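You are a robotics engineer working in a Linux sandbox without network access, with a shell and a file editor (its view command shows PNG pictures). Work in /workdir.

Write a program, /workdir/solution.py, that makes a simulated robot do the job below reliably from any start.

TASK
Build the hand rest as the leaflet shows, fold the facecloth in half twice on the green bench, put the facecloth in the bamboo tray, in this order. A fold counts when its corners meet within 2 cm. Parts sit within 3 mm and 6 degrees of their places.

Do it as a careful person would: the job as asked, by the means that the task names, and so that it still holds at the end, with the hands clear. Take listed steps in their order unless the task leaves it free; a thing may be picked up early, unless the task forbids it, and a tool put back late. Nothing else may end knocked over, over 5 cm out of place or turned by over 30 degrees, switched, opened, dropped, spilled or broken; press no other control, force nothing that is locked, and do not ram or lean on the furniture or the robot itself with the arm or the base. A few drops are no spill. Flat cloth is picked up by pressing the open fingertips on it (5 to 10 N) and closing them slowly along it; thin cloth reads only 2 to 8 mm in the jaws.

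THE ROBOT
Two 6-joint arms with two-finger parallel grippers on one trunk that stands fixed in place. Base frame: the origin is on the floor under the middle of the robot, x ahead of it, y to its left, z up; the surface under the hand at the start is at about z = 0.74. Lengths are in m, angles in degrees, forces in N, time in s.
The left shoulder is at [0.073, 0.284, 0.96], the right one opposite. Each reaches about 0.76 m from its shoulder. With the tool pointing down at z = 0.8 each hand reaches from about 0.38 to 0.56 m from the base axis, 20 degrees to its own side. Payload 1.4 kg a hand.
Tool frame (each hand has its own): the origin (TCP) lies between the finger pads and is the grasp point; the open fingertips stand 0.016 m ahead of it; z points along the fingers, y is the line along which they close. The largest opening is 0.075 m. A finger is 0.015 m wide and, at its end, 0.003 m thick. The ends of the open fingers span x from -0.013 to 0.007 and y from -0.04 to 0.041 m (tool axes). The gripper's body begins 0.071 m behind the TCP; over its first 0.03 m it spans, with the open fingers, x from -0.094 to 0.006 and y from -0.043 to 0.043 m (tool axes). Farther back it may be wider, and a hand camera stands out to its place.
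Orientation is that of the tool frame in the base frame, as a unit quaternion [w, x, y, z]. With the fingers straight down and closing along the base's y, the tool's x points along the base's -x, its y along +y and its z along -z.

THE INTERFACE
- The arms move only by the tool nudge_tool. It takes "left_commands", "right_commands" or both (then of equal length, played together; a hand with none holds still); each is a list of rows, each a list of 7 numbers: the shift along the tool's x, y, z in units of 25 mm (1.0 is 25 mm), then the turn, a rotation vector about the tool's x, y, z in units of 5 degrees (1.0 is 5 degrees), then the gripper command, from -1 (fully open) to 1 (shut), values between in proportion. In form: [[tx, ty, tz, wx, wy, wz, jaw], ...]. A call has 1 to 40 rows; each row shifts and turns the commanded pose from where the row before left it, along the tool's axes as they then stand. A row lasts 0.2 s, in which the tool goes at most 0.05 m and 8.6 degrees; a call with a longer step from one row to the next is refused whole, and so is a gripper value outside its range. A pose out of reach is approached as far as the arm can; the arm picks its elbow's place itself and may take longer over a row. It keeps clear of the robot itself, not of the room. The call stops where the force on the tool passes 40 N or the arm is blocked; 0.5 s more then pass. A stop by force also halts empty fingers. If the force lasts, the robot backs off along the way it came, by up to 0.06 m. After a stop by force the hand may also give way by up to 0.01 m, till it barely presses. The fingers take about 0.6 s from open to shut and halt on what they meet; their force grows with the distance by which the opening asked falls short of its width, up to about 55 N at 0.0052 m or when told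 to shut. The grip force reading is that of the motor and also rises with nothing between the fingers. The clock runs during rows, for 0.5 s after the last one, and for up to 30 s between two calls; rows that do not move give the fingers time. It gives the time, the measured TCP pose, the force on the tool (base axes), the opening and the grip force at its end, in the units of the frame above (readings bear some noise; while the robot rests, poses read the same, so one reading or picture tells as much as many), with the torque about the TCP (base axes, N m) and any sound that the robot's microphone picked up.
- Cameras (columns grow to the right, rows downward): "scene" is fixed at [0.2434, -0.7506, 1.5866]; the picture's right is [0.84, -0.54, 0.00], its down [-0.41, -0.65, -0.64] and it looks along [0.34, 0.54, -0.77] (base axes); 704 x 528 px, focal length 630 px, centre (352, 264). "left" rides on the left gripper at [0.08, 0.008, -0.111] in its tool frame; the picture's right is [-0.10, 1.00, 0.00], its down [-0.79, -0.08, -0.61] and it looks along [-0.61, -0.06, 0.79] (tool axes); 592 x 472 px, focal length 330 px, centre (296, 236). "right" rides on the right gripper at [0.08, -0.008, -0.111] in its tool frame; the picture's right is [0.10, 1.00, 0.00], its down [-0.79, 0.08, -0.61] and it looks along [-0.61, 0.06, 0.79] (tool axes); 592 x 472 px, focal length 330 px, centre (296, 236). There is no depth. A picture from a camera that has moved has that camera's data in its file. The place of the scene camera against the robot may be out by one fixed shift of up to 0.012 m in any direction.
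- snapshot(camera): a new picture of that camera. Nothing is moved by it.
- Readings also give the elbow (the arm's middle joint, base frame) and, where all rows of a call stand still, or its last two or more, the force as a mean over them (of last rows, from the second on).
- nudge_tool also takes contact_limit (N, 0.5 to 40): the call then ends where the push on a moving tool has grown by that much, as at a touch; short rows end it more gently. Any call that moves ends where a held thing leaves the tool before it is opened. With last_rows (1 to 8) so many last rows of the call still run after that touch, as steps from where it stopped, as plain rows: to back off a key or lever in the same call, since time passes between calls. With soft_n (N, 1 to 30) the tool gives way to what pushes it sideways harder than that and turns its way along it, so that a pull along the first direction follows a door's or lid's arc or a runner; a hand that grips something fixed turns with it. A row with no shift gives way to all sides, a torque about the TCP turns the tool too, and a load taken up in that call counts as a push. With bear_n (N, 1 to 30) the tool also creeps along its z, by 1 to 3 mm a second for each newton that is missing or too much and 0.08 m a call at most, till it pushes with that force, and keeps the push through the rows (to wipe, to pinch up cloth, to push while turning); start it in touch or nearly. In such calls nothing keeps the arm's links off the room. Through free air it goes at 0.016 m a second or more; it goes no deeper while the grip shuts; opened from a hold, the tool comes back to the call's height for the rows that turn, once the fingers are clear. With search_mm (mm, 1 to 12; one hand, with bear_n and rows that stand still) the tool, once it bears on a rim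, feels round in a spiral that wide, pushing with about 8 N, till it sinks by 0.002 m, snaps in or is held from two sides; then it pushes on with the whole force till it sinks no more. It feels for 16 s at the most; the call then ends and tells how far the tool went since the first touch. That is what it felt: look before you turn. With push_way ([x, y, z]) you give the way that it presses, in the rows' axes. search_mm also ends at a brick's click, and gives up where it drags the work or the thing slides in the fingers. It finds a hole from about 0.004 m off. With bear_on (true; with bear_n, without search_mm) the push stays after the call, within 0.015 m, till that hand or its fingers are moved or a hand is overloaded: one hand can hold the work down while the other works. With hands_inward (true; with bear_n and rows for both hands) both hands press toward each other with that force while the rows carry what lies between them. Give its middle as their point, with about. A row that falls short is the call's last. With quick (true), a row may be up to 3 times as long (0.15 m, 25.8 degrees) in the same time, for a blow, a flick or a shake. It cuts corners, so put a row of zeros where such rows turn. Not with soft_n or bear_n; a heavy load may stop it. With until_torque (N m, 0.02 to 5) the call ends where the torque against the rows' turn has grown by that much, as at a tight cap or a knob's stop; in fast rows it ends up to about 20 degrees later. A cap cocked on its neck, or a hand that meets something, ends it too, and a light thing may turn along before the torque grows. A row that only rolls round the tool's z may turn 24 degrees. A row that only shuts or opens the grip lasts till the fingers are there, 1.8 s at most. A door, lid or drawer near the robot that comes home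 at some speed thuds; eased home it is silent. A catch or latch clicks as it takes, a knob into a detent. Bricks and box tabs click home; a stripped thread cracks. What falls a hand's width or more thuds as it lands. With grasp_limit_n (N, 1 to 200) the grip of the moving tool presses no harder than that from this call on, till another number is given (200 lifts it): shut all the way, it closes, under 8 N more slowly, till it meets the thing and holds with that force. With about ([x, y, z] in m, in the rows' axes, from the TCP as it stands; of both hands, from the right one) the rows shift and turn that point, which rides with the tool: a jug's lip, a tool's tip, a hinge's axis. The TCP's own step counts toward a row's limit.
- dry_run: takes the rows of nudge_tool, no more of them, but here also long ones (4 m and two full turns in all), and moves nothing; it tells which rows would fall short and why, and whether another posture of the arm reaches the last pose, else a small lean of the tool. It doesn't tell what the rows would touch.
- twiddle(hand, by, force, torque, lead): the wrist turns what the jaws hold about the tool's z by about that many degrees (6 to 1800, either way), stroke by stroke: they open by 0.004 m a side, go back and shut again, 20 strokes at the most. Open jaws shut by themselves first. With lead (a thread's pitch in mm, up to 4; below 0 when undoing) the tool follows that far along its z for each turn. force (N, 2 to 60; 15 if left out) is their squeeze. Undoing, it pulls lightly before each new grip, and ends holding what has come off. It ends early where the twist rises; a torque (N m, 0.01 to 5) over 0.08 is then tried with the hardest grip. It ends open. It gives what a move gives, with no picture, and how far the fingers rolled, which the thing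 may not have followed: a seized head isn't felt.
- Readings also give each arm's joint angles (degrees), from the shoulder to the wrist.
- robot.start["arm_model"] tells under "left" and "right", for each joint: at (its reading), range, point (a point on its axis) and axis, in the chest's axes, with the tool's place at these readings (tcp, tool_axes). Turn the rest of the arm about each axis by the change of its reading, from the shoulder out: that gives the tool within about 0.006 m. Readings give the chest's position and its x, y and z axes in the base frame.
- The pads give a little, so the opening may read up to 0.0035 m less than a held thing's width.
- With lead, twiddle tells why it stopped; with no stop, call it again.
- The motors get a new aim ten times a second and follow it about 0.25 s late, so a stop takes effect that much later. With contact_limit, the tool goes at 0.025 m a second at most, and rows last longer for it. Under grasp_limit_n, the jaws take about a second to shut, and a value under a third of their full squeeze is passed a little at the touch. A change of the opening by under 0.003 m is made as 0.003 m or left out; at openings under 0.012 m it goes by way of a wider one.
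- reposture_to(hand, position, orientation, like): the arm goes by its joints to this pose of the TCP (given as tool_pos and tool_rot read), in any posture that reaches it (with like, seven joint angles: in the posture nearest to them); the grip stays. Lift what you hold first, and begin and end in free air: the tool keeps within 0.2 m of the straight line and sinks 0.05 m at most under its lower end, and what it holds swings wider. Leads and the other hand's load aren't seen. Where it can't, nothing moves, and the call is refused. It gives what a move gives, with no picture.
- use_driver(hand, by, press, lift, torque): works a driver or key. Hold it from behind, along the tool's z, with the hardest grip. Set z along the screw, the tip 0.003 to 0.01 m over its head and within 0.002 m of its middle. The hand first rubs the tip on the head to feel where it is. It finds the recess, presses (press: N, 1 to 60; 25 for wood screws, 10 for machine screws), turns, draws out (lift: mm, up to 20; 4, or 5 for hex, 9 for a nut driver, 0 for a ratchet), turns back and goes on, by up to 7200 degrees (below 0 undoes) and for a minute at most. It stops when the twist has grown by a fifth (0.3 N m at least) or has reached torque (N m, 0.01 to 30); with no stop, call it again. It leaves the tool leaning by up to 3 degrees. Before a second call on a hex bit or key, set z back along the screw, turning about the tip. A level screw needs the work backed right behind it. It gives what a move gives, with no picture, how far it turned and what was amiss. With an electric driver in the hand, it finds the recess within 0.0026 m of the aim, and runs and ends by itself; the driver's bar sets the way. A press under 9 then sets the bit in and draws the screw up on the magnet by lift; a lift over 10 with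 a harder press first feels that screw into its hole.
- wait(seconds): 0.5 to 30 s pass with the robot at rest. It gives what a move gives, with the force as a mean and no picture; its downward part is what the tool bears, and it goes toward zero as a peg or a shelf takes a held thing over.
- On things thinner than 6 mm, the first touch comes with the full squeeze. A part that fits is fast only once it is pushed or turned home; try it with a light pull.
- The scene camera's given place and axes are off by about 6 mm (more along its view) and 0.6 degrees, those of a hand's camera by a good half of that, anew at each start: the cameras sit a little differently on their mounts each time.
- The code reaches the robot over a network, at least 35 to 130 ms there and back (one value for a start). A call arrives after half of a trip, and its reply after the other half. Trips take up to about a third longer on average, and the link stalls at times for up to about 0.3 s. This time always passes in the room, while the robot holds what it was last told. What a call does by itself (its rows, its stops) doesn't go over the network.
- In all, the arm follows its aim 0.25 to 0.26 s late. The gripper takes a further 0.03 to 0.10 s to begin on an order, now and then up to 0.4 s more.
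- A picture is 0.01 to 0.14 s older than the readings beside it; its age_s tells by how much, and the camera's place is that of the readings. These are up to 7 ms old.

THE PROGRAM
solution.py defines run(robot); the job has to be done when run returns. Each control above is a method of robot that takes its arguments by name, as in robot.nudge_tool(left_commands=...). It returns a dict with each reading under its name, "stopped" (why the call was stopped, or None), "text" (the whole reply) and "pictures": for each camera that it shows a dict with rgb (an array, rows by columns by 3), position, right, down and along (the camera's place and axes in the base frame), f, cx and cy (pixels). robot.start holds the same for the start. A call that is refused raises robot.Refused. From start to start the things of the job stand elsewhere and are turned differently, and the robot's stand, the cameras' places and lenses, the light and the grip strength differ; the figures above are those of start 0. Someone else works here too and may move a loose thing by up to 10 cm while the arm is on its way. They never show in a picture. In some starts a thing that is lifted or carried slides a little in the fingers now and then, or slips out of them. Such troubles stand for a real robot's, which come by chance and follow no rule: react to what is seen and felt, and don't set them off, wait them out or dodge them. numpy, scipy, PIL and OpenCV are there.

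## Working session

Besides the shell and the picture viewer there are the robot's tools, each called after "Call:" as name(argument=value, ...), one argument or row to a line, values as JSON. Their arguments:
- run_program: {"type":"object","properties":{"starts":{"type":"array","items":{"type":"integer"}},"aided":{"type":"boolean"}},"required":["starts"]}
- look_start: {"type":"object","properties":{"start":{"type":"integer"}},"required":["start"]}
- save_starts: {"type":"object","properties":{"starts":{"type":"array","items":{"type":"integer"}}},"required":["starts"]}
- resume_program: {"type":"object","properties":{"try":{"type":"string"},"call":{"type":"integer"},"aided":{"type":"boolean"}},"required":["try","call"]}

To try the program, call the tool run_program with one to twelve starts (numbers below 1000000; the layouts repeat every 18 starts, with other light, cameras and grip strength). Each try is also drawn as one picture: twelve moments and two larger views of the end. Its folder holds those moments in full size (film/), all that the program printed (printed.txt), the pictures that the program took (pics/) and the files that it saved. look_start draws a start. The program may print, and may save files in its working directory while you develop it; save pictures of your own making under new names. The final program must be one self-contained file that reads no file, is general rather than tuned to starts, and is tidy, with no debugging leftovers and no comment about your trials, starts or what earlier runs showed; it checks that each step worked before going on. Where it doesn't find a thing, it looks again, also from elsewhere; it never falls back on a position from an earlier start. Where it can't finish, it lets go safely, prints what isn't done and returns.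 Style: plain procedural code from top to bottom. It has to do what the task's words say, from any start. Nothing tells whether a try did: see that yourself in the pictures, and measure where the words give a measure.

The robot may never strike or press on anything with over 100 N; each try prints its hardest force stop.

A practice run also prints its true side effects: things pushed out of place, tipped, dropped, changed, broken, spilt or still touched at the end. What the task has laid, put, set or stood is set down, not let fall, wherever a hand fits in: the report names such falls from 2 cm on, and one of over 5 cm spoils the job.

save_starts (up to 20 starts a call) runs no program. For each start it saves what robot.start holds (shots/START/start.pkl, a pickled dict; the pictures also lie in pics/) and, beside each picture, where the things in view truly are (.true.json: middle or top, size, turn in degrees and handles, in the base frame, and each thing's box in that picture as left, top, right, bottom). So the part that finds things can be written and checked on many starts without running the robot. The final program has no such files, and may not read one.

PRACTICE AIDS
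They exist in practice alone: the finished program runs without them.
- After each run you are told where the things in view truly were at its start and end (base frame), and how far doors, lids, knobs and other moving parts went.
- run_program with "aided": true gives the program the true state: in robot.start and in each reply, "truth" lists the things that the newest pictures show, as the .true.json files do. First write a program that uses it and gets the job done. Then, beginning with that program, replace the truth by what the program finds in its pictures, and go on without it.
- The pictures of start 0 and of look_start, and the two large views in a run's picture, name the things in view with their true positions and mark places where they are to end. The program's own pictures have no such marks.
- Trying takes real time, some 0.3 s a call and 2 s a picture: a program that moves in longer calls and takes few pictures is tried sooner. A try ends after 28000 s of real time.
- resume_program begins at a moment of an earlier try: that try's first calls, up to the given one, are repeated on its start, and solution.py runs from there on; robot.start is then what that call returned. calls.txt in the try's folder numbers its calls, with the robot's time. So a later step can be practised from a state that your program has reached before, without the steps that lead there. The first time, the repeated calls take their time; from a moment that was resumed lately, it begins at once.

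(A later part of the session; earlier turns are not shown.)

```bash
cd /workdir && cat src/a_base.py && cat src/f_reach.py
```

```text
import cv2
import numpy as np
from scipy import ndimage
from scipy.optimize import least_squares
from scipy.spatial.transform import Rotation

UP = np.array([0.0, 0.0, 1.0])
HANDS = ("left", "right")
MAX_OPENING = 0.075
TIP = 0.016
S = {}


class Unfinished(Exception):
    """A step that could not be brought about."""


# ---------------------------------------------------------------- geometry

def unit(v):
    v = np.asarray(v, float)
    return v / max(np.linalg.norm(v), 1e-12)


def wrap(angle, period=360.0):
    return (angle + period / 2) % period - period / 2


def way(heading):
    return np.array([np.cos(np.radians(heading)), np.sin(np.radians(heading)), 0.0])


def heading_of(v):
    return float(np.degrees(np.arctan2(v[1], v[0])))


def turn(axis, degrees):
    return Rotation.from_rotvec(unit(axis) * np.radians(degrees)).as_matrix()


def ramp(value, zero, one):
    return np.clip((value - zero) / (one - zero), 0, 1)


def rotvec(R):
    return Rotation.from_matrix(R).as_rotvec()


def frame(R, p):
    T = np.eye(4)
    T[:3, :3] = R
    T[:3, 3] = p
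    return T


def inverse(T):
    return frame(T[:3, :3].T, -T[:3, :3].T @ T[:3, 3])


def apply(T, points):
    return np.asarray(points, float) @ T[:3, :3].T + T[:3, 3]


def shifted(T, v):
    return frame(T[:3, :3], T[:3, 3] + v)


def nudge(x):
    """The pose for a shift and a rotation vector."""
    return frame(Rotation.from_rotvec(x[3:]).as_matrix(), x[:3])


def offset(A, B):
    """The shift and rotation vector, in A's axes, that lead to B."""
    D = inverse(A) @ B
    return np.concatenate([D[:3, 3], rotvec(D[:3, :3])])


def spread(*sizes):
    """Covariance of a pose from its three shifts (m) and three turns (degrees)."""
    return np.diag((np.concatenate([sizes[:3], np.radians(sizes[3:])]) + 1e-7) ** 2)


def blend(A, B, s):
    R = A[:3, :3] @ Rotation.from_rotvec(s * rotvec(A[:3, :3].T @ B[:3, :3])).as_matrix()
    return frame(R, (1 - s) * A[:3, 3] + s * B[:3, 3])


def down_pose(p, heading, pitch=0.0, roll=0.0):
    """Fingers down, camera looking along heading; pitch swings the tips that way, roll to its left."""
    ahead, left = way(heading), way(heading + 90)
    R = np.column_stack([-ahead, left, -UP])
    return frame(turn(ahead, roll) @ turn(left, -pitch) @ R, p)


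# ---------------------------------------------------------------- arm model

def read_arm_model(start):
    chest = frame(np.array(start["chest axes"]).T, start["chest position"])
    S["arm"] = {}
    for hand in HANDS:
        model = start["arm_model"][hand]
        P, A, at = apply(chest, model["point"]), np.array(model["axis"]), model["at"]
        wrist = P[5] + A[5] * np.dot(P[6] - P[5], A[5])
        upper, fore = P[3] - P[1], P[4] - P[3]
        bend = np.degrees(np.arccos(np.dot(unit(upper), unit(fore))))
        S["arm"][hand] = dict(
            base=np.array([P[0][0], P[0][1], P[1][2]]), offset=np.linalg.norm((P[1] - P[0])[:2]),
            links=[np.linalg.norm(v) for v in (upper, fore, wrist - P[4])],
            wrist=np.array(model["tool_axes"]) @ (wrist - apply(chest, model["tcp"])),
            kink=at[3] - bend, range=np.array(model["range"])[[0, 1, 3, 4, 5, 6]], sign=A[0][2])


def joints(hand, T):
    """Joint angles for a tool pose and the length by which the arm could still stretch."""
    arm = S["arm"][hand]
    l1, l2, l3 = arm["links"]
    z = T[:3, 2]
    w = apply(T, arm["wrist"]) - arm["base"]
    azimuth = heading_of(w)
    out, side = way(azimuth), way(azimuth + 90)
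    slope = np.arctan2(z @ out, z[2]) % (2 * np.pi)
    r = w @ out - arm["offset"] - l3 * np.sin(slope)
    h = w[2] - l3 * np.cos(slope)
    d = np.hypot(r, h)
    bend = np.arccos(np.clip((d * d - l1 * l1 - l2 * l2) / (2 * l1 * l2), -1, 1))
    q2 = np.degrees(np.arctan2(r, h) - np.arctan2(l2 * np.sin(bend), l1 + l2 * np.cos(bend)))
    q3 = np.degrees(bend) + arm["kink"]
    q5 = 90 - np.degrees(np.arcsin(np.clip(z @ side, -1, 1))) * arm["sign"]
    y0 = unit(side - z * (z @ side))
    q6 = np.degrees(np.arctan2(np.cross(y0, T[:3, 1]) @ z, y0 @ T[:3, 1])) * arm["sign"]
    return np.array([azimuth * arm["sign"], q2, q3, np.degrees(slope) - q2 - q3, q5, q6]), l1 + l2 - d


def tool_at(hand, q):
    """The tool pose for these joint angles."""
    arm = S["arm"][hand]
    out, side = way(q[0] * arm["sign"]), way(q[0] * arm["sign"] + 90)
    slopes = np.radians([q[1], q[1] + q[2] - arm["kink"], q[1] + q[2] + q[3]])
    links = np.outer(np.sin(slopes), out) + np.outer(np.cos(slopes), UP)
    swing = np.radians(90 - q[4]) * arm["sign"]
    z = np.cos(swing) * links[2] + np.sin(swing) * side
    y = turn(z, q[5] * arm["sign"]) @ unit(side - z * (z @ side))
    R = np.column_stack([np.cross(y, z), y, z])
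    return frame(R, arm["base"] + arm["offset"] * out + arm["links"] @ links - R @ arm["wrist"])


def joint_axes(hand, T):
    """A point on each joint's axis and its direction, with the tool at T."""
    arm = S["arm"][hand]
    l1, l2, l3 = arm["links"]
    q = joints(hand, T)[0]
    out, side = way(q[0] * arm["sign"]), way(q[0] * arm["sign"] + 90)
    link = lambda angle: np.sin(np.radians(angle)) * out + np.cos(np.radians(angle)) * UP
    shoulder, wrist = arm["base"] + arm["offset"] * out, apply(T, arm["wrist"])
    last = link(q[1] + q[2] + q[3])
    points = [arm["base"], shoulder, shoulder + l1 * link(q[1]), wrist - l3 * last, wrist, wrist]
    return np.array(points), np.array([UP, side, side, side, np.cross(side, last), T[:3, 2]])


def bent(hand, T, angles):
    """The tool's pose once the joints have turned on by these angles (radians)."""
    points, axes = joint_axes(hand, T)
    for point, R in zip(points[::-1], Rotation.from_rotvec(axes * angles[:, None]).as_matrix()[::-1]):
        T = frame(R, point - R @ point) @ T
    return T


# ---------------------------------------------------------------- moving

def take(reply):
    S["now"] = reply
    return reply


def pose(hand):
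    w, x, y, z = S["now"][hand + "_tool_rot"]
    return frame(Rotation.from_quat([x, y, z, w]).as_matrix(), S["now"][hand + "_tool_pos"])


def opening(hand):
    return S["now"][hand + "_opening"]


def jaw_value(width):
    return float(np.clip(1 - 2 * width / MAX_OPENING, -1, 1))


def row(A, B, width):
    D = inverse(A) @ B
    return [*map(float, D[:3, 3] / 0.025), *map(float, np.degrees(rotvec(D[:3, :3])) / 5), jaw_value(width)]


def play(paths, widths=None, **options):
    """Run each hand through its list of commanded poses, one a row."""
    rows = {}
    for hand, path in paths.items():
        asked = np.broadcast_to((widths or {}).get(hand, S["jaw"][hand]), len(path))
        rows[hand] = [row(A, B, w) for A, B, w in zip([S["aim"][hand]] + list(path), path, asked)]
        S["jaw"][hand] = float(asked[-1])
    count = len(next(iter(rows.values())))
    for i in range(0, count, 40):
        reply = take(S["robot"].nudge_tool(**{h + "_commands": r[i:i + 40] for h, r in rows.items()}, **options))
        reply["short"] = "out of reach" in reply["text"]
        if reply["stopped"] or reply["short"]:
            log_cut(reply)  #dev
            break
    for hand, path in paths.items():
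        S["aim"][hand] = pose(hand) if reply["stopped"] or reply["short"] or options.get("bear_n") else path[-1]
    return reply


def route(legs, speed, spin=30.0):
    """For each hand, poses along straight legs through its goals, in step with each other and eased at both ends."""
    knots = {hand: [S["aim"][hand]] + list(goals) for hand, goals in legs.items()}
    times = np.max([[max(np.linalg.norm(B[:3, 3] - A[:3, 3]) / speed, np.degrees(np.linalg.norm(offset(A, B)[3:])) / spin, 1e-6)
                     for A, B in zip(poses, poses[1:])] for poses in knots.values()], axis=0)
    ends = np.concatenate([[0], np.cumsum(times)])
    n = int(np.ceil(ends[-1] / 0.2)) + 2
    steps = np.minimum(np.minimum(np.arange(n) + 1, n - np.arange(n)), 2.0) ** 1.3
    stages = np.interp(np.cumsum(steps) / steps.sum() * ends[-1], ends, np.arange(len(ends)) - 1e-9)
    return {hand: [blend(poses[int(s)], poses[int(s) + 1], s % 1) for s in stages] for hand, poses in knots.items()}


def sweep(hand, A, B):
    """Poses from A to B with the joints turning evenly."""
    a, b = joints(hand, A)[0], joints(hand, B)[0]
    return [tool_at(hand, a + s * (b - a)) for s in np.linspace(0, 1, int(np.abs(b - a).max() / 8) + 3)[1:-1]] + [B]


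def move(hand, *goals, speed=0.18, width=None, **options):
    return play(route({hand: goals}, speed), None if width is None else {hand: width}, **options)


def set_jaws(hand, width, rows=1, **options):
    widths = np.linspace(S["jaw"][hand], width, rows + 1)[1:]
    return play({hand: [S["aim"][hand]] * rows}, {hand: widths}, **options)


def begin(robot):
    S.clear()
    S["robot"] = robot
    take(robot.start)
    read_arm_model(robot.start)
    S["aim"] = {hand: pose(hand) for hand in HANDS}
    S["jaw"] = {hand: MAX_OPENING for hand in HANDS}


# ---------------------------------------------------------------- moving among things

def box_points(low, high, step):
    grid = np.stack(np.meshgrid(*[np.linspace(a, b, int((b - a) / step) + 2) for a, b in zip(low, high)]), -1).reshape(-1, 3)
    return grid[(np.isclose(grid, low) | np.isclose(grid, high)).any(1)]


FINGER_POINTS = np.vstack([FINGER_OUT[:1], FINGER_IN[:2], walk(FINGER_OUT, 0.008)[0], walk(FINGER_IN, 0.008)[0]])
BODY_POINTS = np.vstack([box_points((-0.094, -0.055, -0.10), (0.008, 0.055, -0.071), 0.022),
                         box_points((-0.08, -0.036, -0.21), (-0.008, 0.036, -0.13), 0.04),
                         box_points((0.03, -0.025, -0.135), (0.10, 0.025, -0.095), 0.03)])


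def gripper_points(width):
    finger = FINGER_POINTS + [0, width / 2, 0]
    return np.vstack([finger, finger * [1, -1, 1], BODY_POINTS])


OPEN_GRIPPER = gripper_points(MAX_OPENING)


def slack(hand, T):
    """Degrees left to the nearest joint stop; a nearly straight arm and the robot's own stand count as stops."""
    arm, (q, stretch), points = S["arm"][hand], joints(hand, T), apply(T, OPEN_GRIPPER)
    q = q - np.degrees(S["x"][ARM[hand]][JOINTS]) * [arm["sign"], 1, 1, 1, arm["sign"], arm["sign"]]
    stand = np.maximum(np.maximum(points[:, 0] - 0.167, points[:, 2] - 0.877), np.abs(points[:, 1]) - 0.425).min()
    column = np.linalg.norm(points[:, :2] - arm["base"][:2], axis=1).min() - 0.078
    elbow = 150 + 16 * ramp(T[2, 3], 0.9, 0.84) - q[2]
    return min((q - arm["range"][:, 0]).min(), (arm["range"][:, 1] - q).min(), elbow, 1000 * min(stretch - 0.008, stand, column))


def within_reach(hand, T):
    """T, with the tool leaning outward as little as the arm needs to get there."""
    axis = way(heading_of(T[:3, 3] - S["arm"][hand]["base"]) - 90)
    options = [frame(turn(axis, lean) @ T[:3, :3], T[:3, 3]) for lean in range(0, 43, 3)]
    return max(options, key=lambda P: min(slack(hand, P), 3.0))


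def obstacles(but=None):
    if not S["bamboo"]:
        return []
    return part_boxes(but) + [(tray() @ frame(np.eye(3), middle), size) for middle, size in TRAY_BOXES]


def clearance(points, boxes):
    """The least distance from these points to the boxes and the bench."""
    least = points[:, 2].min() - BENCH_Z
    for B, size in boxes:
        gap = np.abs((points - B[:3, 3]) @ B[:3, :3]) - np.array(size) / 2
        least = min(least, (np.linalg.norm(np.maximum(gap, 0), axis=1) + np.minimum(gap.max(1), 0)).min())
    return least


def go(hand, *goals, **options):
    """Straight legs to true poses."""
    return move(hand, *[reading_for(hand, goal) for goal in goals], **options)


def travel(hand, goal, load=None, width=None, speed=0.2, but=None):
    """Rise as little as is needed to clear everything, swing over, and come down to goal."""
    boxes, points = obstacles(but), gripper_points(max(S["jaw"][hand], opening(hand), width or 0))
    if S["cloth"]:
        boxes.append((frame(np.eye(3), S["cloth"]["middle"]), (0.36, 0.36, 0.07)))
    points = points if load is None else np.vstack([points, load])
    for _ in range(3):
        start = here(hand)
        for height in np.arange(min(start[2, 3], goal[2, 3]), 1.2, 0.01):
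            A, B = (within_reach(hand, shifted(T, UP * (height - T[2, 3]))) if height > T[2, 3] else T for T in (start, goal))
            path = sweep(hand, A, B)
            checks = [blend(P, Q, s) for P, Q in zip([A] + path, path) for s in (0, 0.5, 1)]
            if all(clearance(apply(T, points), boxes) > 0.014 for T in checks):
                break
        A, B = reading_for(hand, A), reading_for(hand, B)
        if height > start[2, 3] and width and start[2, 3] < BENCH_Z + 0.06:
            move(hand, A, speed=speed)
        reply = move(hand, *[A][:int(height > start[2, 3])], *sweep(hand, A, B), speed=speed, width=width)
        if not (reply["short"] or reply["stopped"]) or np.linalg.norm(pose(hand)[:3, 3] - B[:3, 3]) < 0.02:
            return go(hand, goal, speed=speed) if height > goal[2, 3] else reply
    return reply


def correct(hand, goal):
    """Add what the soft arm still lacks of goal to its command."""
    miss = offset(pose(hand), reading_for(hand, goal))
    return move(hand, S["aim"][hand] @ nudge(miss), speed=0.06)


def settle(hand, goal, within=0.0012, tries=3):
    for _ in range(tries):
        miss = offset(here(hand), goal)
        if np.linalg.norm(miss[:3]) + 0.04 * np.linalg.norm(miss[3:]) < within or correct(hand, goal)["stopped"]:
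            break


def ease_off(hand):
    """Take the push off what the hand bears on: a stop on touch sets its command to where it is."""
    for _ in range(3):
        if move(hand, shifted(S["aim"][hand], -0.008 * UP), speed=0.02, contact_limit=0.5)["stopped"]:
            break


def rise(hand, height, speed=0.08):
    """Lift straight up by at least about this much."""
    top = pose(hand)[2, 3] + height
    for _ in range(4):
        if pose(hand)[2, 3] < top - 0.006:
            reply = move(hand, shifted(S["aim"][hand], (top - pose(hand)[2, 3]) * UP), speed=speed)
            if reply["stopped"] or reply["short"]:
                break


def vantage(hand, target, distance, swing=0.0):
    """A pose from which the hand's camera sees target above the fingers, or as near to one as the arm gets."""
    base, options = S["arm"][hand]["base"], []
    for more in np.arange(0, 0.3, 0.03):
        for pitch in range(-20, 45, 5):
            T = down_pose([0, 0, 0], heading_of(target - base) + swing, pitch)
            T = shifted(T, target - apply(T @ S["mount"][hand], (distance + more) * unit([0, -0.27, 1])))
            room = min(slack(hand, T) - 8, 500 * (np.linalg.norm((T[:3, 3] - base)[:2]) - 0.16), 500 * (T[0, 3] - 0.16))
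            options.append((abs(pitch) + 300 * more - 20 * min(room, 0), T))
    return min(options, key=lambda option: option[0])[1]


def parking(hand):
    base = S["arm"][hand]["base"]
    heading = 45 * np.sign(base[1])
    return down_pose(base * [1, 1, 0] + 0.24 * way(heading) + 0.97 * UP, heading)


def park(hand):
    if np.linalg.norm(here(hand)[:3, 3] - parking(hand)[:3, 3]) > 0.04:
        travel(hand, parking(hand), width=MAX_OPENING, speed=0.25)


def other(hand):
    return HANDS[1 - HANDS.index(hand)]
```

```bash
cd /workdir && cat src/i_handle.py
```

```text
# ---------------------------------------------------------------- handling the cloth

SIDE = 0.298
STIFFNESS = np.array([80.0, 80.0, 80.0, 10.0, 10.0, 10.0])
QUARTERS = np.array([[-1, -1, 0], [1, -1, 0], [1, 1, 0], [-1, 1, 0]]) / 2
PINCH_WIDTH, PINCH_DEPTH, INSET = 0.04, 0.026, 0.022
SIDES = dict(left=(1, 3, 2), right=(-1, 0, 1))


def tips(T):
    return apply(T, [0, 0, TIP])


def leaning(hand, p, heading, pitch=0.0, roll=0.0):
    """The fingertips at p, the tool leaning outward as little as the arm needs."""
    outward = heading_of(p - S["arm"][hand]["base"])
    upright = down_pose(p, outward + np.clip(wrap(heading - outward), -105, 105), pitch, roll)[:3, :3]
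    options = [turn(way(outward - 90), lean) @ upright for lean in [*range(0, 61, 2), *range(-2, -21, -2)]]
    return max((frame(R, p - TIP * R[:, 2]) for R in options), key=lambda T: min(slack(hand, T), 6.0))


def strain(hand, points):
    """How awkward it is for a hand to have its fingertips at these places."""
    r, z = np.linalg.norm((np.asarray(points) - S["arm"][hand]["base"])[..., :2], axis=-1), np.asarray(points)[..., 2] - BENCH_Z
    lean = np.maximum(r - 0.47 + 2 * z * z, 0) * 215 * (1 - z)
    return lean ** 2 / 30 + 3000 * np.maximum(0.26 - r, 0) + 3000 * np.maximum(0.23 - np.asarray(points)[..., 0], 0)


def beyond(points, T, size):
    """How far these places lie outside the footprint of a box."""
    return (np.abs(apply(inverse(T), points)[..., :2]) - np.array(size[:2]) / 2).max(-1)


def crowding(points):
    """Cost of cloth at these places (the last but one axis) for lying off the free bench or near other things."""
    at = cells(points)
    inside = sample(cv2.distanceTransform(S["free"], cv2.DIST_L2, 3) * MAP_STEP, at, nearest=True)
    lacks = [0.025 - inside, 0.05 - sample(S["distance"], at), 0.035 - beyond(points, tray(), TRAY_SIZE),
             0.08 - beyond(points, seat_pose(BRIDGE), SIZE["bridge"])]
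    return 5000 * np.maximum(lacks, 0).max(-1).sum(0) + 60 * (inside == 0).sum(-1)


def squares():
    """Corners of many places for the spread cloth (near right, far right, far left, near left) and the cost of each."""
    xs, ys, yaws = (a.ravel() for a in np.meshgrid(np.arange(0.3, 0.56, 0.01), np.arange(-0.2, 0.5, 0.01), np.arange(-45, 11, 5)))
    turns = Rotation.from_rotvec(np.outer(np.radians(yaws), UP)).as_matrix()
    corners = np.einsum("nij,kj->nki", turns, SIDE * QUARTERS) + np.column_stack([xs, ys, 0 * xs + CLOTH_Z])[:, None]
    cost = crowding(np.concatenate([corners + s * (np.roll(corners, 1, 1) - corners) for s in (0, 0.25, 0.5, 0.75)], 1))
    return corners, cost + strain("right", corners[:, :2]).sum(1) + strain("left", corners[:, 2:]).sum(1)


def strip_place():
    """Where the once folded cloth is to lie, lengthwise ahead of the robot: the frame of its near right corner."""
    xs, ys, yaws = (a.ravel() for a in np.meshgrid(np.arange(0.26, 0.42, 0.01), np.arange(-0.1, 0.3, 0.01), np.arange(0, 31, 5)))
    turns, origins = Rotation.from_rotvec(np.outer(np.radians(yaws), UP)).as_matrix(), np.column_stack([xs, ys, 0 * xs + CLOTH_Z])

    def at(*points):
        return np.einsum("nij,kj->nki", turns, points) + origins[:, None]
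    cost = crowding(at(*[(a, b, 0) for a in np.linspace(0, SIDE, 5) for b in (0, 0.18)])) + 0.1 * np.maximum(15 - yaws, 0) ** 2
    cost += strain("left", at((0.28, -0.036, 0.3), (0.28, 0.02, 0), (0, 0.15, 0))) @ [0.5, 1, 1]
    cost += 5000 * np.maximum(0.23 - at((0, 0.28, 0))[:, 0, 0], 0)
    cost += strain("right", at((0.02, 0.18, 0.095), (0.2, 0.02, 0), (0, -0.07, 0))) @ [0.5, 1.5, 1]
    cost += 5000 * np.maximum(0.03 - beyond(at((-0.03, -0.135, 0), (0.02, -0.125, 0), (0.18, -0.125, 0)), seat_pose(BRIDGE), SIZE["bridge"]), 0).max(1)
    log('strip', origins[cost.argmin()][:2], yaws[cost.argmin()], round(cost.min()))  #dev
    return frame(turns[cost.argmin()], origins[cost.argmin()])


def four_corners(cloth):
    """The outline's outermost points along the two crossed lines on which it is longest, counterclockwise."""
    reach = cloth["outline"] @ np.array([way(heading) for heading in range(0, 360, 2)]).T
    first = reach.max(0).reshape(4, -1).sum(0).argmax()
    return cloth["outline"][reach.argmax(0)[first::45]]


def room_for(T, width):
    """How far the gripper at T keeps from the bench and all that stands on it."""
    at = apply(T, gripper_points(width))
    return min(clearance(at, obstacles()), (sample(S["distance"], cells(at)) + 0.2 * (at[:, 2] - BENCH_Z)).min() - 0.025)


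def plan_pinch(hand, spot, closings, beside=None, width=PINCH_WIDTH, tilt=3.0, toward=None):
    """Cost and pose of the best way to set one fingertip over spot and the other, lower one outside it on the bench.
    closings: headings from the outer finger to the inner one, each with its cost; beside: the other hand's pose;
    toward: a side that the tool has to face."""
    plans = []
    for closing, extra in closings:
        p = np.array([*spot[:2], BENCH_Z]) + width / 2 * (np.sin(np.radians(tilt)) * UP - np.cos(np.radians(tilt)) * way(closing))
        for heading in (closing + 90, closing - 90):
            for pitch in range(-25, 41, 5) if toward is None or way(heading) @ toward > 0 else ():
                R = turn(way(closing - 90), tilt) @ down_pose(p, heading, pitch)[:3, :3]
                T = frame(R, p - TIP * R[:, 2])
                reach = min(slack(hand, T), slack(hand, shifted(T, 0.06 * UP)) + 3)
                plans.append((extra + abs(pitch) + 15 * max(0, 8 - reach) + 0.03 * abs(joints(hand, T)[0][5]), T))
    best = (np.inf, None)
    for cost, T in sorted(plans, key=lambda plan: plan[0]):
        if cost < best[0]:
            room = room_for(shifted(T, 0.017 * UP), width + 0.01)
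            if beside is not None:
                room = min(room, *[apart({hand: shifted(T, lift * UP), other(hand): beside}) + 0.002 for lift in (0, 0.03, 0.07)])
            best = min(best, (cost + 1e4 * max(0, 0.012 - room), T), key=lambda plan: plan[0])
    return best


def plan_corner(hand, corner, inward, swing, leeway=10, deeper=0.0, **options):
    """A pinch at a corner that closes about this many degrees off the way inward."""
    spot = corner + (PINCH_DEPTH + 0.005 * abs(swing) / 45) * inward + deeper * way(heading_of(inward) + swing)
    closings = [(heading_of(inward) + swing + d, d * d / 60) for d in range(-leeway, leeway + 1, 10) if abs(swing + d) < 56]
    return plan_pinch(hand, spot, closings, **options)


def apart(poses):
    """The gap between the two arms."""
    clouds = []
    for hand, T in poses.items():
        links, axes = joint_axes(hand, T)
        parts = ((apply(T, gripper_points(0.045)), 0.01), (walk(links[2:5], 0.03)[0], 0.05), (walk(links[1:3], 0.03)[0], 0.07),
                 (links[4] - np.outer([0.025, 0.05], axes[4]), 0.06))
        clouds.append(np.vstack([np.column_stack([points, np.full(len(points), radius)]) for points, radius in parts]))
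    a, b = clouds
    return (np.linalg.norm(a[:, None, :3] - b[:, :3], axis=2) - a[:, None, 3] - b[:, 3]).min()


def hover(hand, T):
    """Go above a pinch and look."""
    above = leaning(hand, tips(T) + 0.07 * UP, heading_of(-T[:3, 0]))
    travel(hand, shifted(T, 0.07 * UP) if slack(hand, shifted(T, 0.07 * UP)) > 0 else above, width=MAX_OPENING, speed=0.25)
    return look(hand)


def outermost(view, p, inward, reach=0.05):
    """The cloth's outermost point near p in this picture; None if the cloth does not end there."""
    cloth = cloth_in(chart(view))
    if not cloth:
        return None
    off = cloth["outline"] - p
    best = cloth["outline"][(off @ inward + 0.25 * np.linalg.norm(off, axis=1) + 9 * (np.linalg.norm(off, axis=1) > reach)).argmin()]
    return best if np.linalg.norm(best - p) < reach - 0.005 else None


def pressing(hand, force):
    """The command under which the soft arm presses this much harder with its fingertips, without sliding."""
    points, axes = joint_axes(hand, pose(hand))
    torques = (np.cross(tips(pose(hand)) - points, -force * UP) * axes).sum(1)
    return bent(hand, S["aim"][hand], torques / STIFFNESS)


def push(hand):
    return S["now"][hand + "_contact_force"][2]


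def pinch(hand, T, inward, width=PINCH_WIDTH, force=7.0, draw=0.3):
    """Press the open fingertips on the cloth, close them slowly and lift a little; True if cloth is held.
    The hand goes inward by draw times the width meanwhile, and sinks so that the outer finger stays on the bench."""
    closing = T[:3, 1] * np.sign(T[:3, 1] @ inward)
    slide = width * (draw * closing * [1, 1, 0] - closing[2] / 2 * UP)
    S["jaw"][hand] = width
    for height in (0.025, 0.012, 0.010):
        if height > 0.01 or np.linalg.norm((tips(here(hand)) - tips(T))[:2]) > 0.002:
            correct(hand, shifted(T, height * UP))
    if np.linalg.norm(tips(here(hand)) - tips(T)) > 0.03:
        return False
    free = push(hand)
    for step in ((tips(here(hand)) - tips(T))[2] + 0.002, 0.006, 0.006, 0.006, 0.006):
        before = pose(hand)[2, 3]
        move(hand, shifted(S["aim"][hand], -step * UP), speed=0.04)
        vlog('  touch', mm(tips(here(hand)) - tips(T)), S['now'][hand + '_contact_force'])  #dev
        if push(hand) > max(free, 0) + 1.5 and before - pose(hand)[2, 3] < step - 0.003:
            break
    light, touched = S["aim"][hand], pose(hand)
    move(hand, pressing(hand, max(force - push(hand), 2.0)), speed=0.04)
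    vlog('  press', mm(tips(here(hand)) - tips(T)), S['now'][hand + '_contact_force'])  #dev
    stages = np.linspace(0, 1, 8)[1:]
    play({hand: [shifted(S["aim"][hand], s * slide) for s in stages]}, {hand: width * (1 - stages)})
    set_jaws(hand, 0.0)
    log('  shut', hand, mm(tips(here(hand)) - tips(T)), S['now'][hand + '_contact_force'], opening(hand))  #dev
    if opening(hand) < 0.003 and closing[2] < 0.12:
        feel_bench(hand, BENCH_Z + 0.001)
    eased = shifted(light, pose(hand)[:3, 3] - touched[:3, 3])
    move(hand, eased, shifted(eased, 0.01 * UP), speed=0.05)
    return holds_cloth(hand)


def holds_cloth(hand):
    return opening(hand) > 0.001


def let_go(hands, onward=(0, 0, 0), sweep_by=0.015):
    """Open the fingers and lift them off the cloth; onward: the way in which the held edge is to fall."""
    aims = {hand: true_pose(hand, S["aim"][hand]) for hand in hands}
    aside = {hand: T[:3, 1] * np.sign(T[:3, 1] @ onward) for hand, T in aims.items()}

    def moved(hand, more=0.0):
        shift = 0.02 * aside[hand] * [1, 1, np.sign(aside[hand][2])] + more
        return reading_for(hand, within_reach(hand, shifted(aims[hand], shift)))
    paths = route({hand: [moved(hand)] for hand in hands}, 0.04)
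    play(paths, {hand: np.maximum(np.linspace(0.012, 0.04, len(path)), S["jaw"][hand]) for hand, path in paths.items()})
    play(route({hand: [moved(hand, sweep_by * np.array(onward) + z * UP) for z in (0.02, 0.065)] for hand in hands}, 0.07))
    for hand in hands:
        rise(hand, aims[hand][2, 3] + 0.04 - here(hand)[2, 3])


def carry(paths, speed=0.1):
    """Take the fingertips of each hand through its places, each with the tool's heading and pitch; True if all went well."""
    reply = play(route({hand: [reading_for(hand, leaning(hand, *stop)) for stop in path] for hand, path in paths.items()}, speed))
    arrived = all(np.linalg.norm(tips(here(hand)) - path[-1][0]) < 0.035 for hand, path in paths.items())
    return arrived and not reply["stopped"] and all(map(holds_cloth, paths))


def set_down(hands):
    """Lower what is held to the bench where the hands are, and let it go."""
    for _ in range(2):
        places = {hand: tips(here(hand)) for hand in hands}
        if any(holds_cloth(hand) and p[2] > CLOTH_Z + 0.03 for hand, p in places.items()):
            carry({hand: [([max(p[0], 0.26), p[1], CLOTH_Z + 0.02], facing(hand))] for hand, p in places.items()})
    let_go(hands)


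def facing(hand):
    """The heading of a hand's tool, were it stood upright."""
    R = here(hand)[:3, :3]
    return heading_of(-Rotation.align_vectors([-UP], [R[:, 2]])[0].as_matrix() @ R[:, 0])


def target_for(corners):
    """The square to spread the cloth on, as a place for each of its corners."""
    places, cost = S["squares"]
    options = [(cost + 1500 * ((places - np.roll(corners, -k, 0)) ** 2).sum((1, 2)), k) for k in range(4)]
    total, k = min(options, key=lambda option: option[0].min())
    log('target', places[total.argmin()].mean(0)[:2], 'cost', round(cost[total.argmin()]), 'of', round(cost.min()))  #dev
    return np.roll(places[total.argmin()], k, 0)


def seize(hand, corner, inward, swings, leeway=10, **options):
    """Find a corner of the cloth from above and pinch it, trying each swing in turn.
    Gives where this hand saw the corner, or None if it holds nothing."""
    for swing, (force, tilt) in zip(swings, ((7, 3), (9, 6), (9, 1))):
        cost, T = plan_corner(hand, corner, inward, swing, leeway, tilt=tilt, **options)
        if cost < 90:
            seen = outermost(hover(hand, T), corner, inward)
            log('  seize', hand, corner[:2], None if seen is None else mm(seen - corner)[:2])  #dev
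            if seen is None:
                break
            if pinch(hand, shifted(T, seen - corner), inward, force=force):
                return seen
            corner = seen
            let_go([hand])
    return None


def pull(hand, corner, inward, goal):
    """Pinch the cloth at a corner and draw that along the bench to goal."""
    park(other(hand))
    log('pull', hand, corner[:2], '->', goal[:2])  #dev
    seen = seize(hand, corner, inward, (0, 30, -30), 40)
    if seen is not None:
        start, end = tips(here(hand)), goal + seen - corner + 0.016 * inward + 0.012 * UP
        carry({hand: [(start + (end - start) * [s, s, 1], facing(hand)) for s in (0.1, 0.4, 0.7, 1.0)]})
        let_go([hand])


def axes_of(corners):
    """The directions ahead and to the left along the sides of a four-cornered piece."""
    ahead, left = corners[1] + corners[2] - corners[0] - corners[3], corners[2] + corners[3] - corners[0] - corners[1]
    ahead = unit(unit(ahead) + np.cross(unit(left), UP))
    return ahead, np.cross(UP, ahead)


def in_order(corners):
    """The corners as near right, far right, far left and near left."""
    return max((np.roll(corners, k, 0) for k in range(4)), key=lambda c: axes_of(c)[0] @ way(-20))


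def plan_pair(corners):
    """Cost of pinching the two near corners from the front, and the right hand's pose for it."""
    ahead, left = axes_of(corners)
    guess = leaning("right", corners[0] + INSET * left, heading_of(left), 20)
    first, T = plan_corner("left", corners[3], unit(ahead - left), 45, beside=guess, toward=left)
    second, T = plan_corner("right", corners[0], unit(ahead + left), -45, beside=T)
    log('pair', round(first), round(second), 'yaw', round(heading_of(ahead)))  #dev
    return first + second, T


def seize_pair(corners, swings, **options):
    """Pinch both near corners; gives where each hand saw its own, or None with both hands empty."""
    ahead, left = axes_of(corners)
    seen, beside = {}, plan_pair(corners)[1]
    park("right")
    for hand, (side, near, _) in SIDES.items():
        seen[hand] = seize(hand, corners[near], unit(ahead - side * left), side * np.array(swings), beside=beside, **options)
        beside = here(hand)
        if seen[hand] is None:
            let_go(list(seen))
            return None
    return seen


def hang_and_lay(corners, square):
    """Lift the cloth by its near corners till it hangs free, and lay it out on the square."""
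    seen = seize_pair(corners, (45, 0, -45))
    if not seen:
        return
    ahead, left = axes_of(square)
    width = min(np.linalg.norm(corners[0] - corners[3]) + 0.01, SIDE) - 2 * INSET - 0.004
    rise, lay = {}, {}
    for hand, (side, near, _) in SIDES.items():
        start, heading = tips(here(hand)), facing(hand)
        middle = square.mean(0) + side * width / 2 * left + (seen[hand] - corners[near]) * [0.5, 0.5, 0]
        turned = wrap(heading_of(left * np.sign(here(hand)[:3, 1] @ (ahead - side * left))) + 180 - heading)
        pitch = -10 * side * np.sign(way(heading + turned) @ left)
        top = middle - 0.185 * ahead + 0.305 * UP
        rise[hand] = [(start + (top - start) * [s ** 2, s ** 2, s], heading + s * turned, pitch) for s in np.linspace(0, 1, 7)[1:]]
        lay[hand] = [(middle + s * ahead + z * UP, heading + turned, pitch)
                     for s, z in ((-0.165, 0.265), (-0.11, 0.225), (-0.04, 0.165), (0.03, 0.105), (0.09, 0.045), (0.135, 0.008))]
        log('  turn', hand, round(heading), round(turned))  #dev
    if carry(rise, 0.12) or any(map(holds_cloth, HANDS)) and tips(here("left"))[2] > CLOTH_Z + 0.15:
        if carry(lay, 0.1):
            return let_go(HANDS, ahead)
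    set_down(HANDS)


def is_flat(cloth, corners):
    sides = np.linalg.norm(corners - np.roll(corners, 1, 0), axis=1)
    diagonals = np.linalg.norm(corners[:2] - corners[2:], axis=1) / np.sqrt(2)
    size = np.sqrt(cloth["area"])
    log('shape', (sides * 1000).round(), (diagonals * 1000).round(), 'area', round(size * 1000))  #dev
    return size > SIDE - 0.014 and sides.min() > size - 0.018 and diagonals.min() > size - 0.014


def spread_out(cloth):
    """One step toward a flat cloth; gives the place where it then lies, or None if it is ready to be folded."""
    corners = in_order(four_corners(cloth))
    flat, handy = is_flat(cloth, corners), plan_pair(corners)[0] < 80
    if handy and flat and strain("right", corners[1]) + strain("left", corners[2]) < 50:
        return None
    if handy and np.linalg.norm(corners[0] - corners[3]) > 0.21:
        square = S["squares"][0][S["squares"][1].argmin()]
        hang_and_lay(corners, square)
        return square.mean(0)
    goals = target_for(corners)
    outward = np.array([unit(p - corners.mean(0)) for p in corners])
    need = (((goals - corners) * outward).sum(1) + 0.5 * np.linalg.norm(goals - corners, axis=1)) * [1, 0.3, 0.3, 1]
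    k = need.argmax()
    pull(min(HANDS, key=lambda hand: strain(hand, [corners[k], goals[k]]).sum() + 100 * (hand != nearest_hand(cloth["middle"]))),
         corners[k], -outward[k], goals[k])
    return (cloth["middle"] + goals.mean(0)) / 2


def find_marks(marks, reach):
    """Let each hand look for the corner that it is to meet; gives those that were seen."""
    seen = {hand: outermost(look(hand), corner, inward, reach) for hand, (corner, inward) in marks.items()}
    log('  marks', [(None if p is None else mm(p - marks[hand][0])[:2].tolist(), opening(hand)) for hand, p in seen.items()])  #dev
    return {hand: p for hand, p in seen.items() if p is not None}


def land(ends, attitudes, onward):
    """Bring the fingertips down to their ends and let the held edge fall onward."""
    if not carry({hand: [(end - back * onward + z * UP, *attitudes[hand]) for back, z in ((0.035, 0.028), (0.008, 0.01))] for hand, end in ends.items()}, 0.07):
        return set_down(HANDS)
    for _ in range(2):
        play(route({hand: [shifted(S["aim"][hand], end - tips(here(hand)))] for hand, end in ends.items()}, 0.04))
    log('  miss', [(mm(ends[hand] - tips(here(hand))).tolist(), opening(hand)) for hand in ends])  #dev
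    cshow('over')  #dev
    let_go(HANDS, onward)


def first_fold(cloth):
    """Hang the cloth by its near corners, swing it a quarter round, lay half of it out to the left and fold the rest back."""
    corners, F = in_order(four_corners(cloth)), strip_place()
    ahead, left, yaw = F[:3, 0], F[:3, 1], heading_of(F[:3, 0])
    if not seize_pair(corners, (45, 45, 35), toward=axes_of(corners)[1]):
        return
    cshow('pinched')  #dev
    starts, rolls = {hand: tips(here(hand)) for hand in HANDS}, dict(left=-20, right=30)
    line, width = heading_of(starts["left"] - starts["right"]), np.linalg.norm(starts["left"] - starts["right"])
    along = dict(left=(SIDE + width) / 2, right=(SIDE - width) / 2)
    top = apply(F, [along["right"], -0.036, 0.305])
    swing = {hand: [] for hand in HANDS}
    for s, t in [(0.02, 0), (0.1, 0), (0.25, 0), (0.6, 0), (0.9, 0), (1, 0.2), (1, 0.4), (1, 0.6), (1, 0.8), (1, 1)]:
        p, heading = starts["right"] + (top - starts["right"]) * [t, t, s], line + t * wrap(yaw - line)
        for hand in HANDS:
            swing[hand].append((p + width * way(heading) * (hand == "left"), heading + (1 - t) * wrap(facing(hand) - line), 0, t * rolls[hand]))
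    attitudes = {hand: (yaw, 0, rolls[hand]) for hand in HANDS}
    lay = {hand: [(apply(F, [along[hand], b, z]), *attitudes[hand]) for b, z in
                  ((-0.016, 0.265), (0.039, 0.225), (0.109, 0.165), (0.18, 0.095), (0.13, 0.075), (0.07, 0.05))] for hand in HANDS}
    if not carry(swing, 0.12):
        return set_down(HANDS)
    cshow('hang')  #dev
    if not carry(lay, 0.09):
        return set_down(HANDS)
    cshow('laid')  #dev
    marks = dict(left=(apply(F, [SIDE, 0, 0]), unit(left - ahead)), right=(F[:3, 3], unit(left + ahead)))
    seen = find_marks(marks, 0.06)
    if len(seen) < 2:
        return set_down(HANDS)
    ends = {hand: seen[hand] + 0.009 * UP + (INSET - 0.006) * left + (0.006 - side * (INSET - 0.003)) * ahead for hand, (side, _, _) in SIDES.items()}
    land(ends, attitudes, -left)


def box_of(cloth):
    """The corners of the least rectangle round the cloth, in order."""
    box = cv2.boxPoints(cv2.minAreaRect(cloth["outline"][:, :2].astype(np.float32))).astype(float)
    box = np.column_stack([box, np.full(4, CLOTH_Z)])
    return in_order(box if np.cross(box[1] - box[0], box[2] - box[1])[2] > 0 else box[::-1])


def second_fold(cloth):
    """Pinch both layers at the two near corners of the strip, draw it nearer and take them over onto the far ones."""
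    corners = box_of(cloth)
    ahead, left = axes_of(corners)
    park("left")
    beside, pitches = leaning("left", corners[3] + INSET * (ahead - left), heading_of(-left), 30), {}
    for hand in ("right", "left"):
        side, near, _ = SIDES[hand]
        inward = unit(ahead - side * left)
        cost, T = plan_corner(hand, corners[near], inward, side * 45, 0, 0.006, beside=beside, width=0.046, tilt=12, toward=-side * left)
        seen = outermost(hover(hand, T), corners[near], inward) if cost < 150 else None
        log('  end', hand, round(cost), 'pitch', round(np.degrees(np.arcsin(-side * T[:3, 2] @ left))), None if seen is None else mm(seen - corners[near]))  #dev
        if seen is None or not pinch(hand, shifted(T, seen - corners[near]), ahead, 0.046, 8, 0.45):
            return let_go([*pitches, hand])
        beside, pitches[hand] = here(hand), np.degrees(np.arcsin(-side * T[:3, 2] @ left))
    cshow('pinched')  #dev
    attitudes = {hand: (heading_of(-side * left), pitches[hand]) for hand, (side, _, _) in SIDES.items()}
    starts = {hand: tips(here(hand)) for hand in HANDS}
    drag = next((d for d in np.arange(0, 0.12, 0.01) if strain("right", corners[1] - d * ahead) < 14), 0.12)
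    length = (corners[1] - starts["right"]) @ ahead - drag
    lift = [(0, 0.04 + 0.3 * drag), (0, 0.055 + drag)] if drag else [(0.01, 0.025), (0.05, 0.06)]
    arc = lift + [(max(length - 0.17, 0), 0.07 + 0.4 * drag), (length - 0.125, 0.065), (length - 0.085, 0.04)]
    log('  drag', drag, length)  #dev
    if not carry({hand: [(starts[hand] * [1, 1, 0] + s * ahead + (CLOTH_Z + z) * UP, *attitudes[hand]) for s, z in arc] for hand in HANDS}, 0.08):
        return set_down(HANDS)
    cshow('laid')  #dev
    seen = find_marks({hand: (corners[far] - drag * ahead, -unit(ahead + side * left)) for hand, (side, _, far) in SIDES.items()}, 0.06)
    if not seen:
        return set_down(HANDS)
    shift = np.mean([p - corners[SIDES[hand][2]] for hand, p in seen.items()], axis=0)
    land({hand: seen.get(hand, corners[far] + shift) + 0.016 * UP - 0.023 * ahead - side * (INSET - 0.001) * left for hand, (side, _, far) in SIDES.items()}, attitudes, ahead)
```

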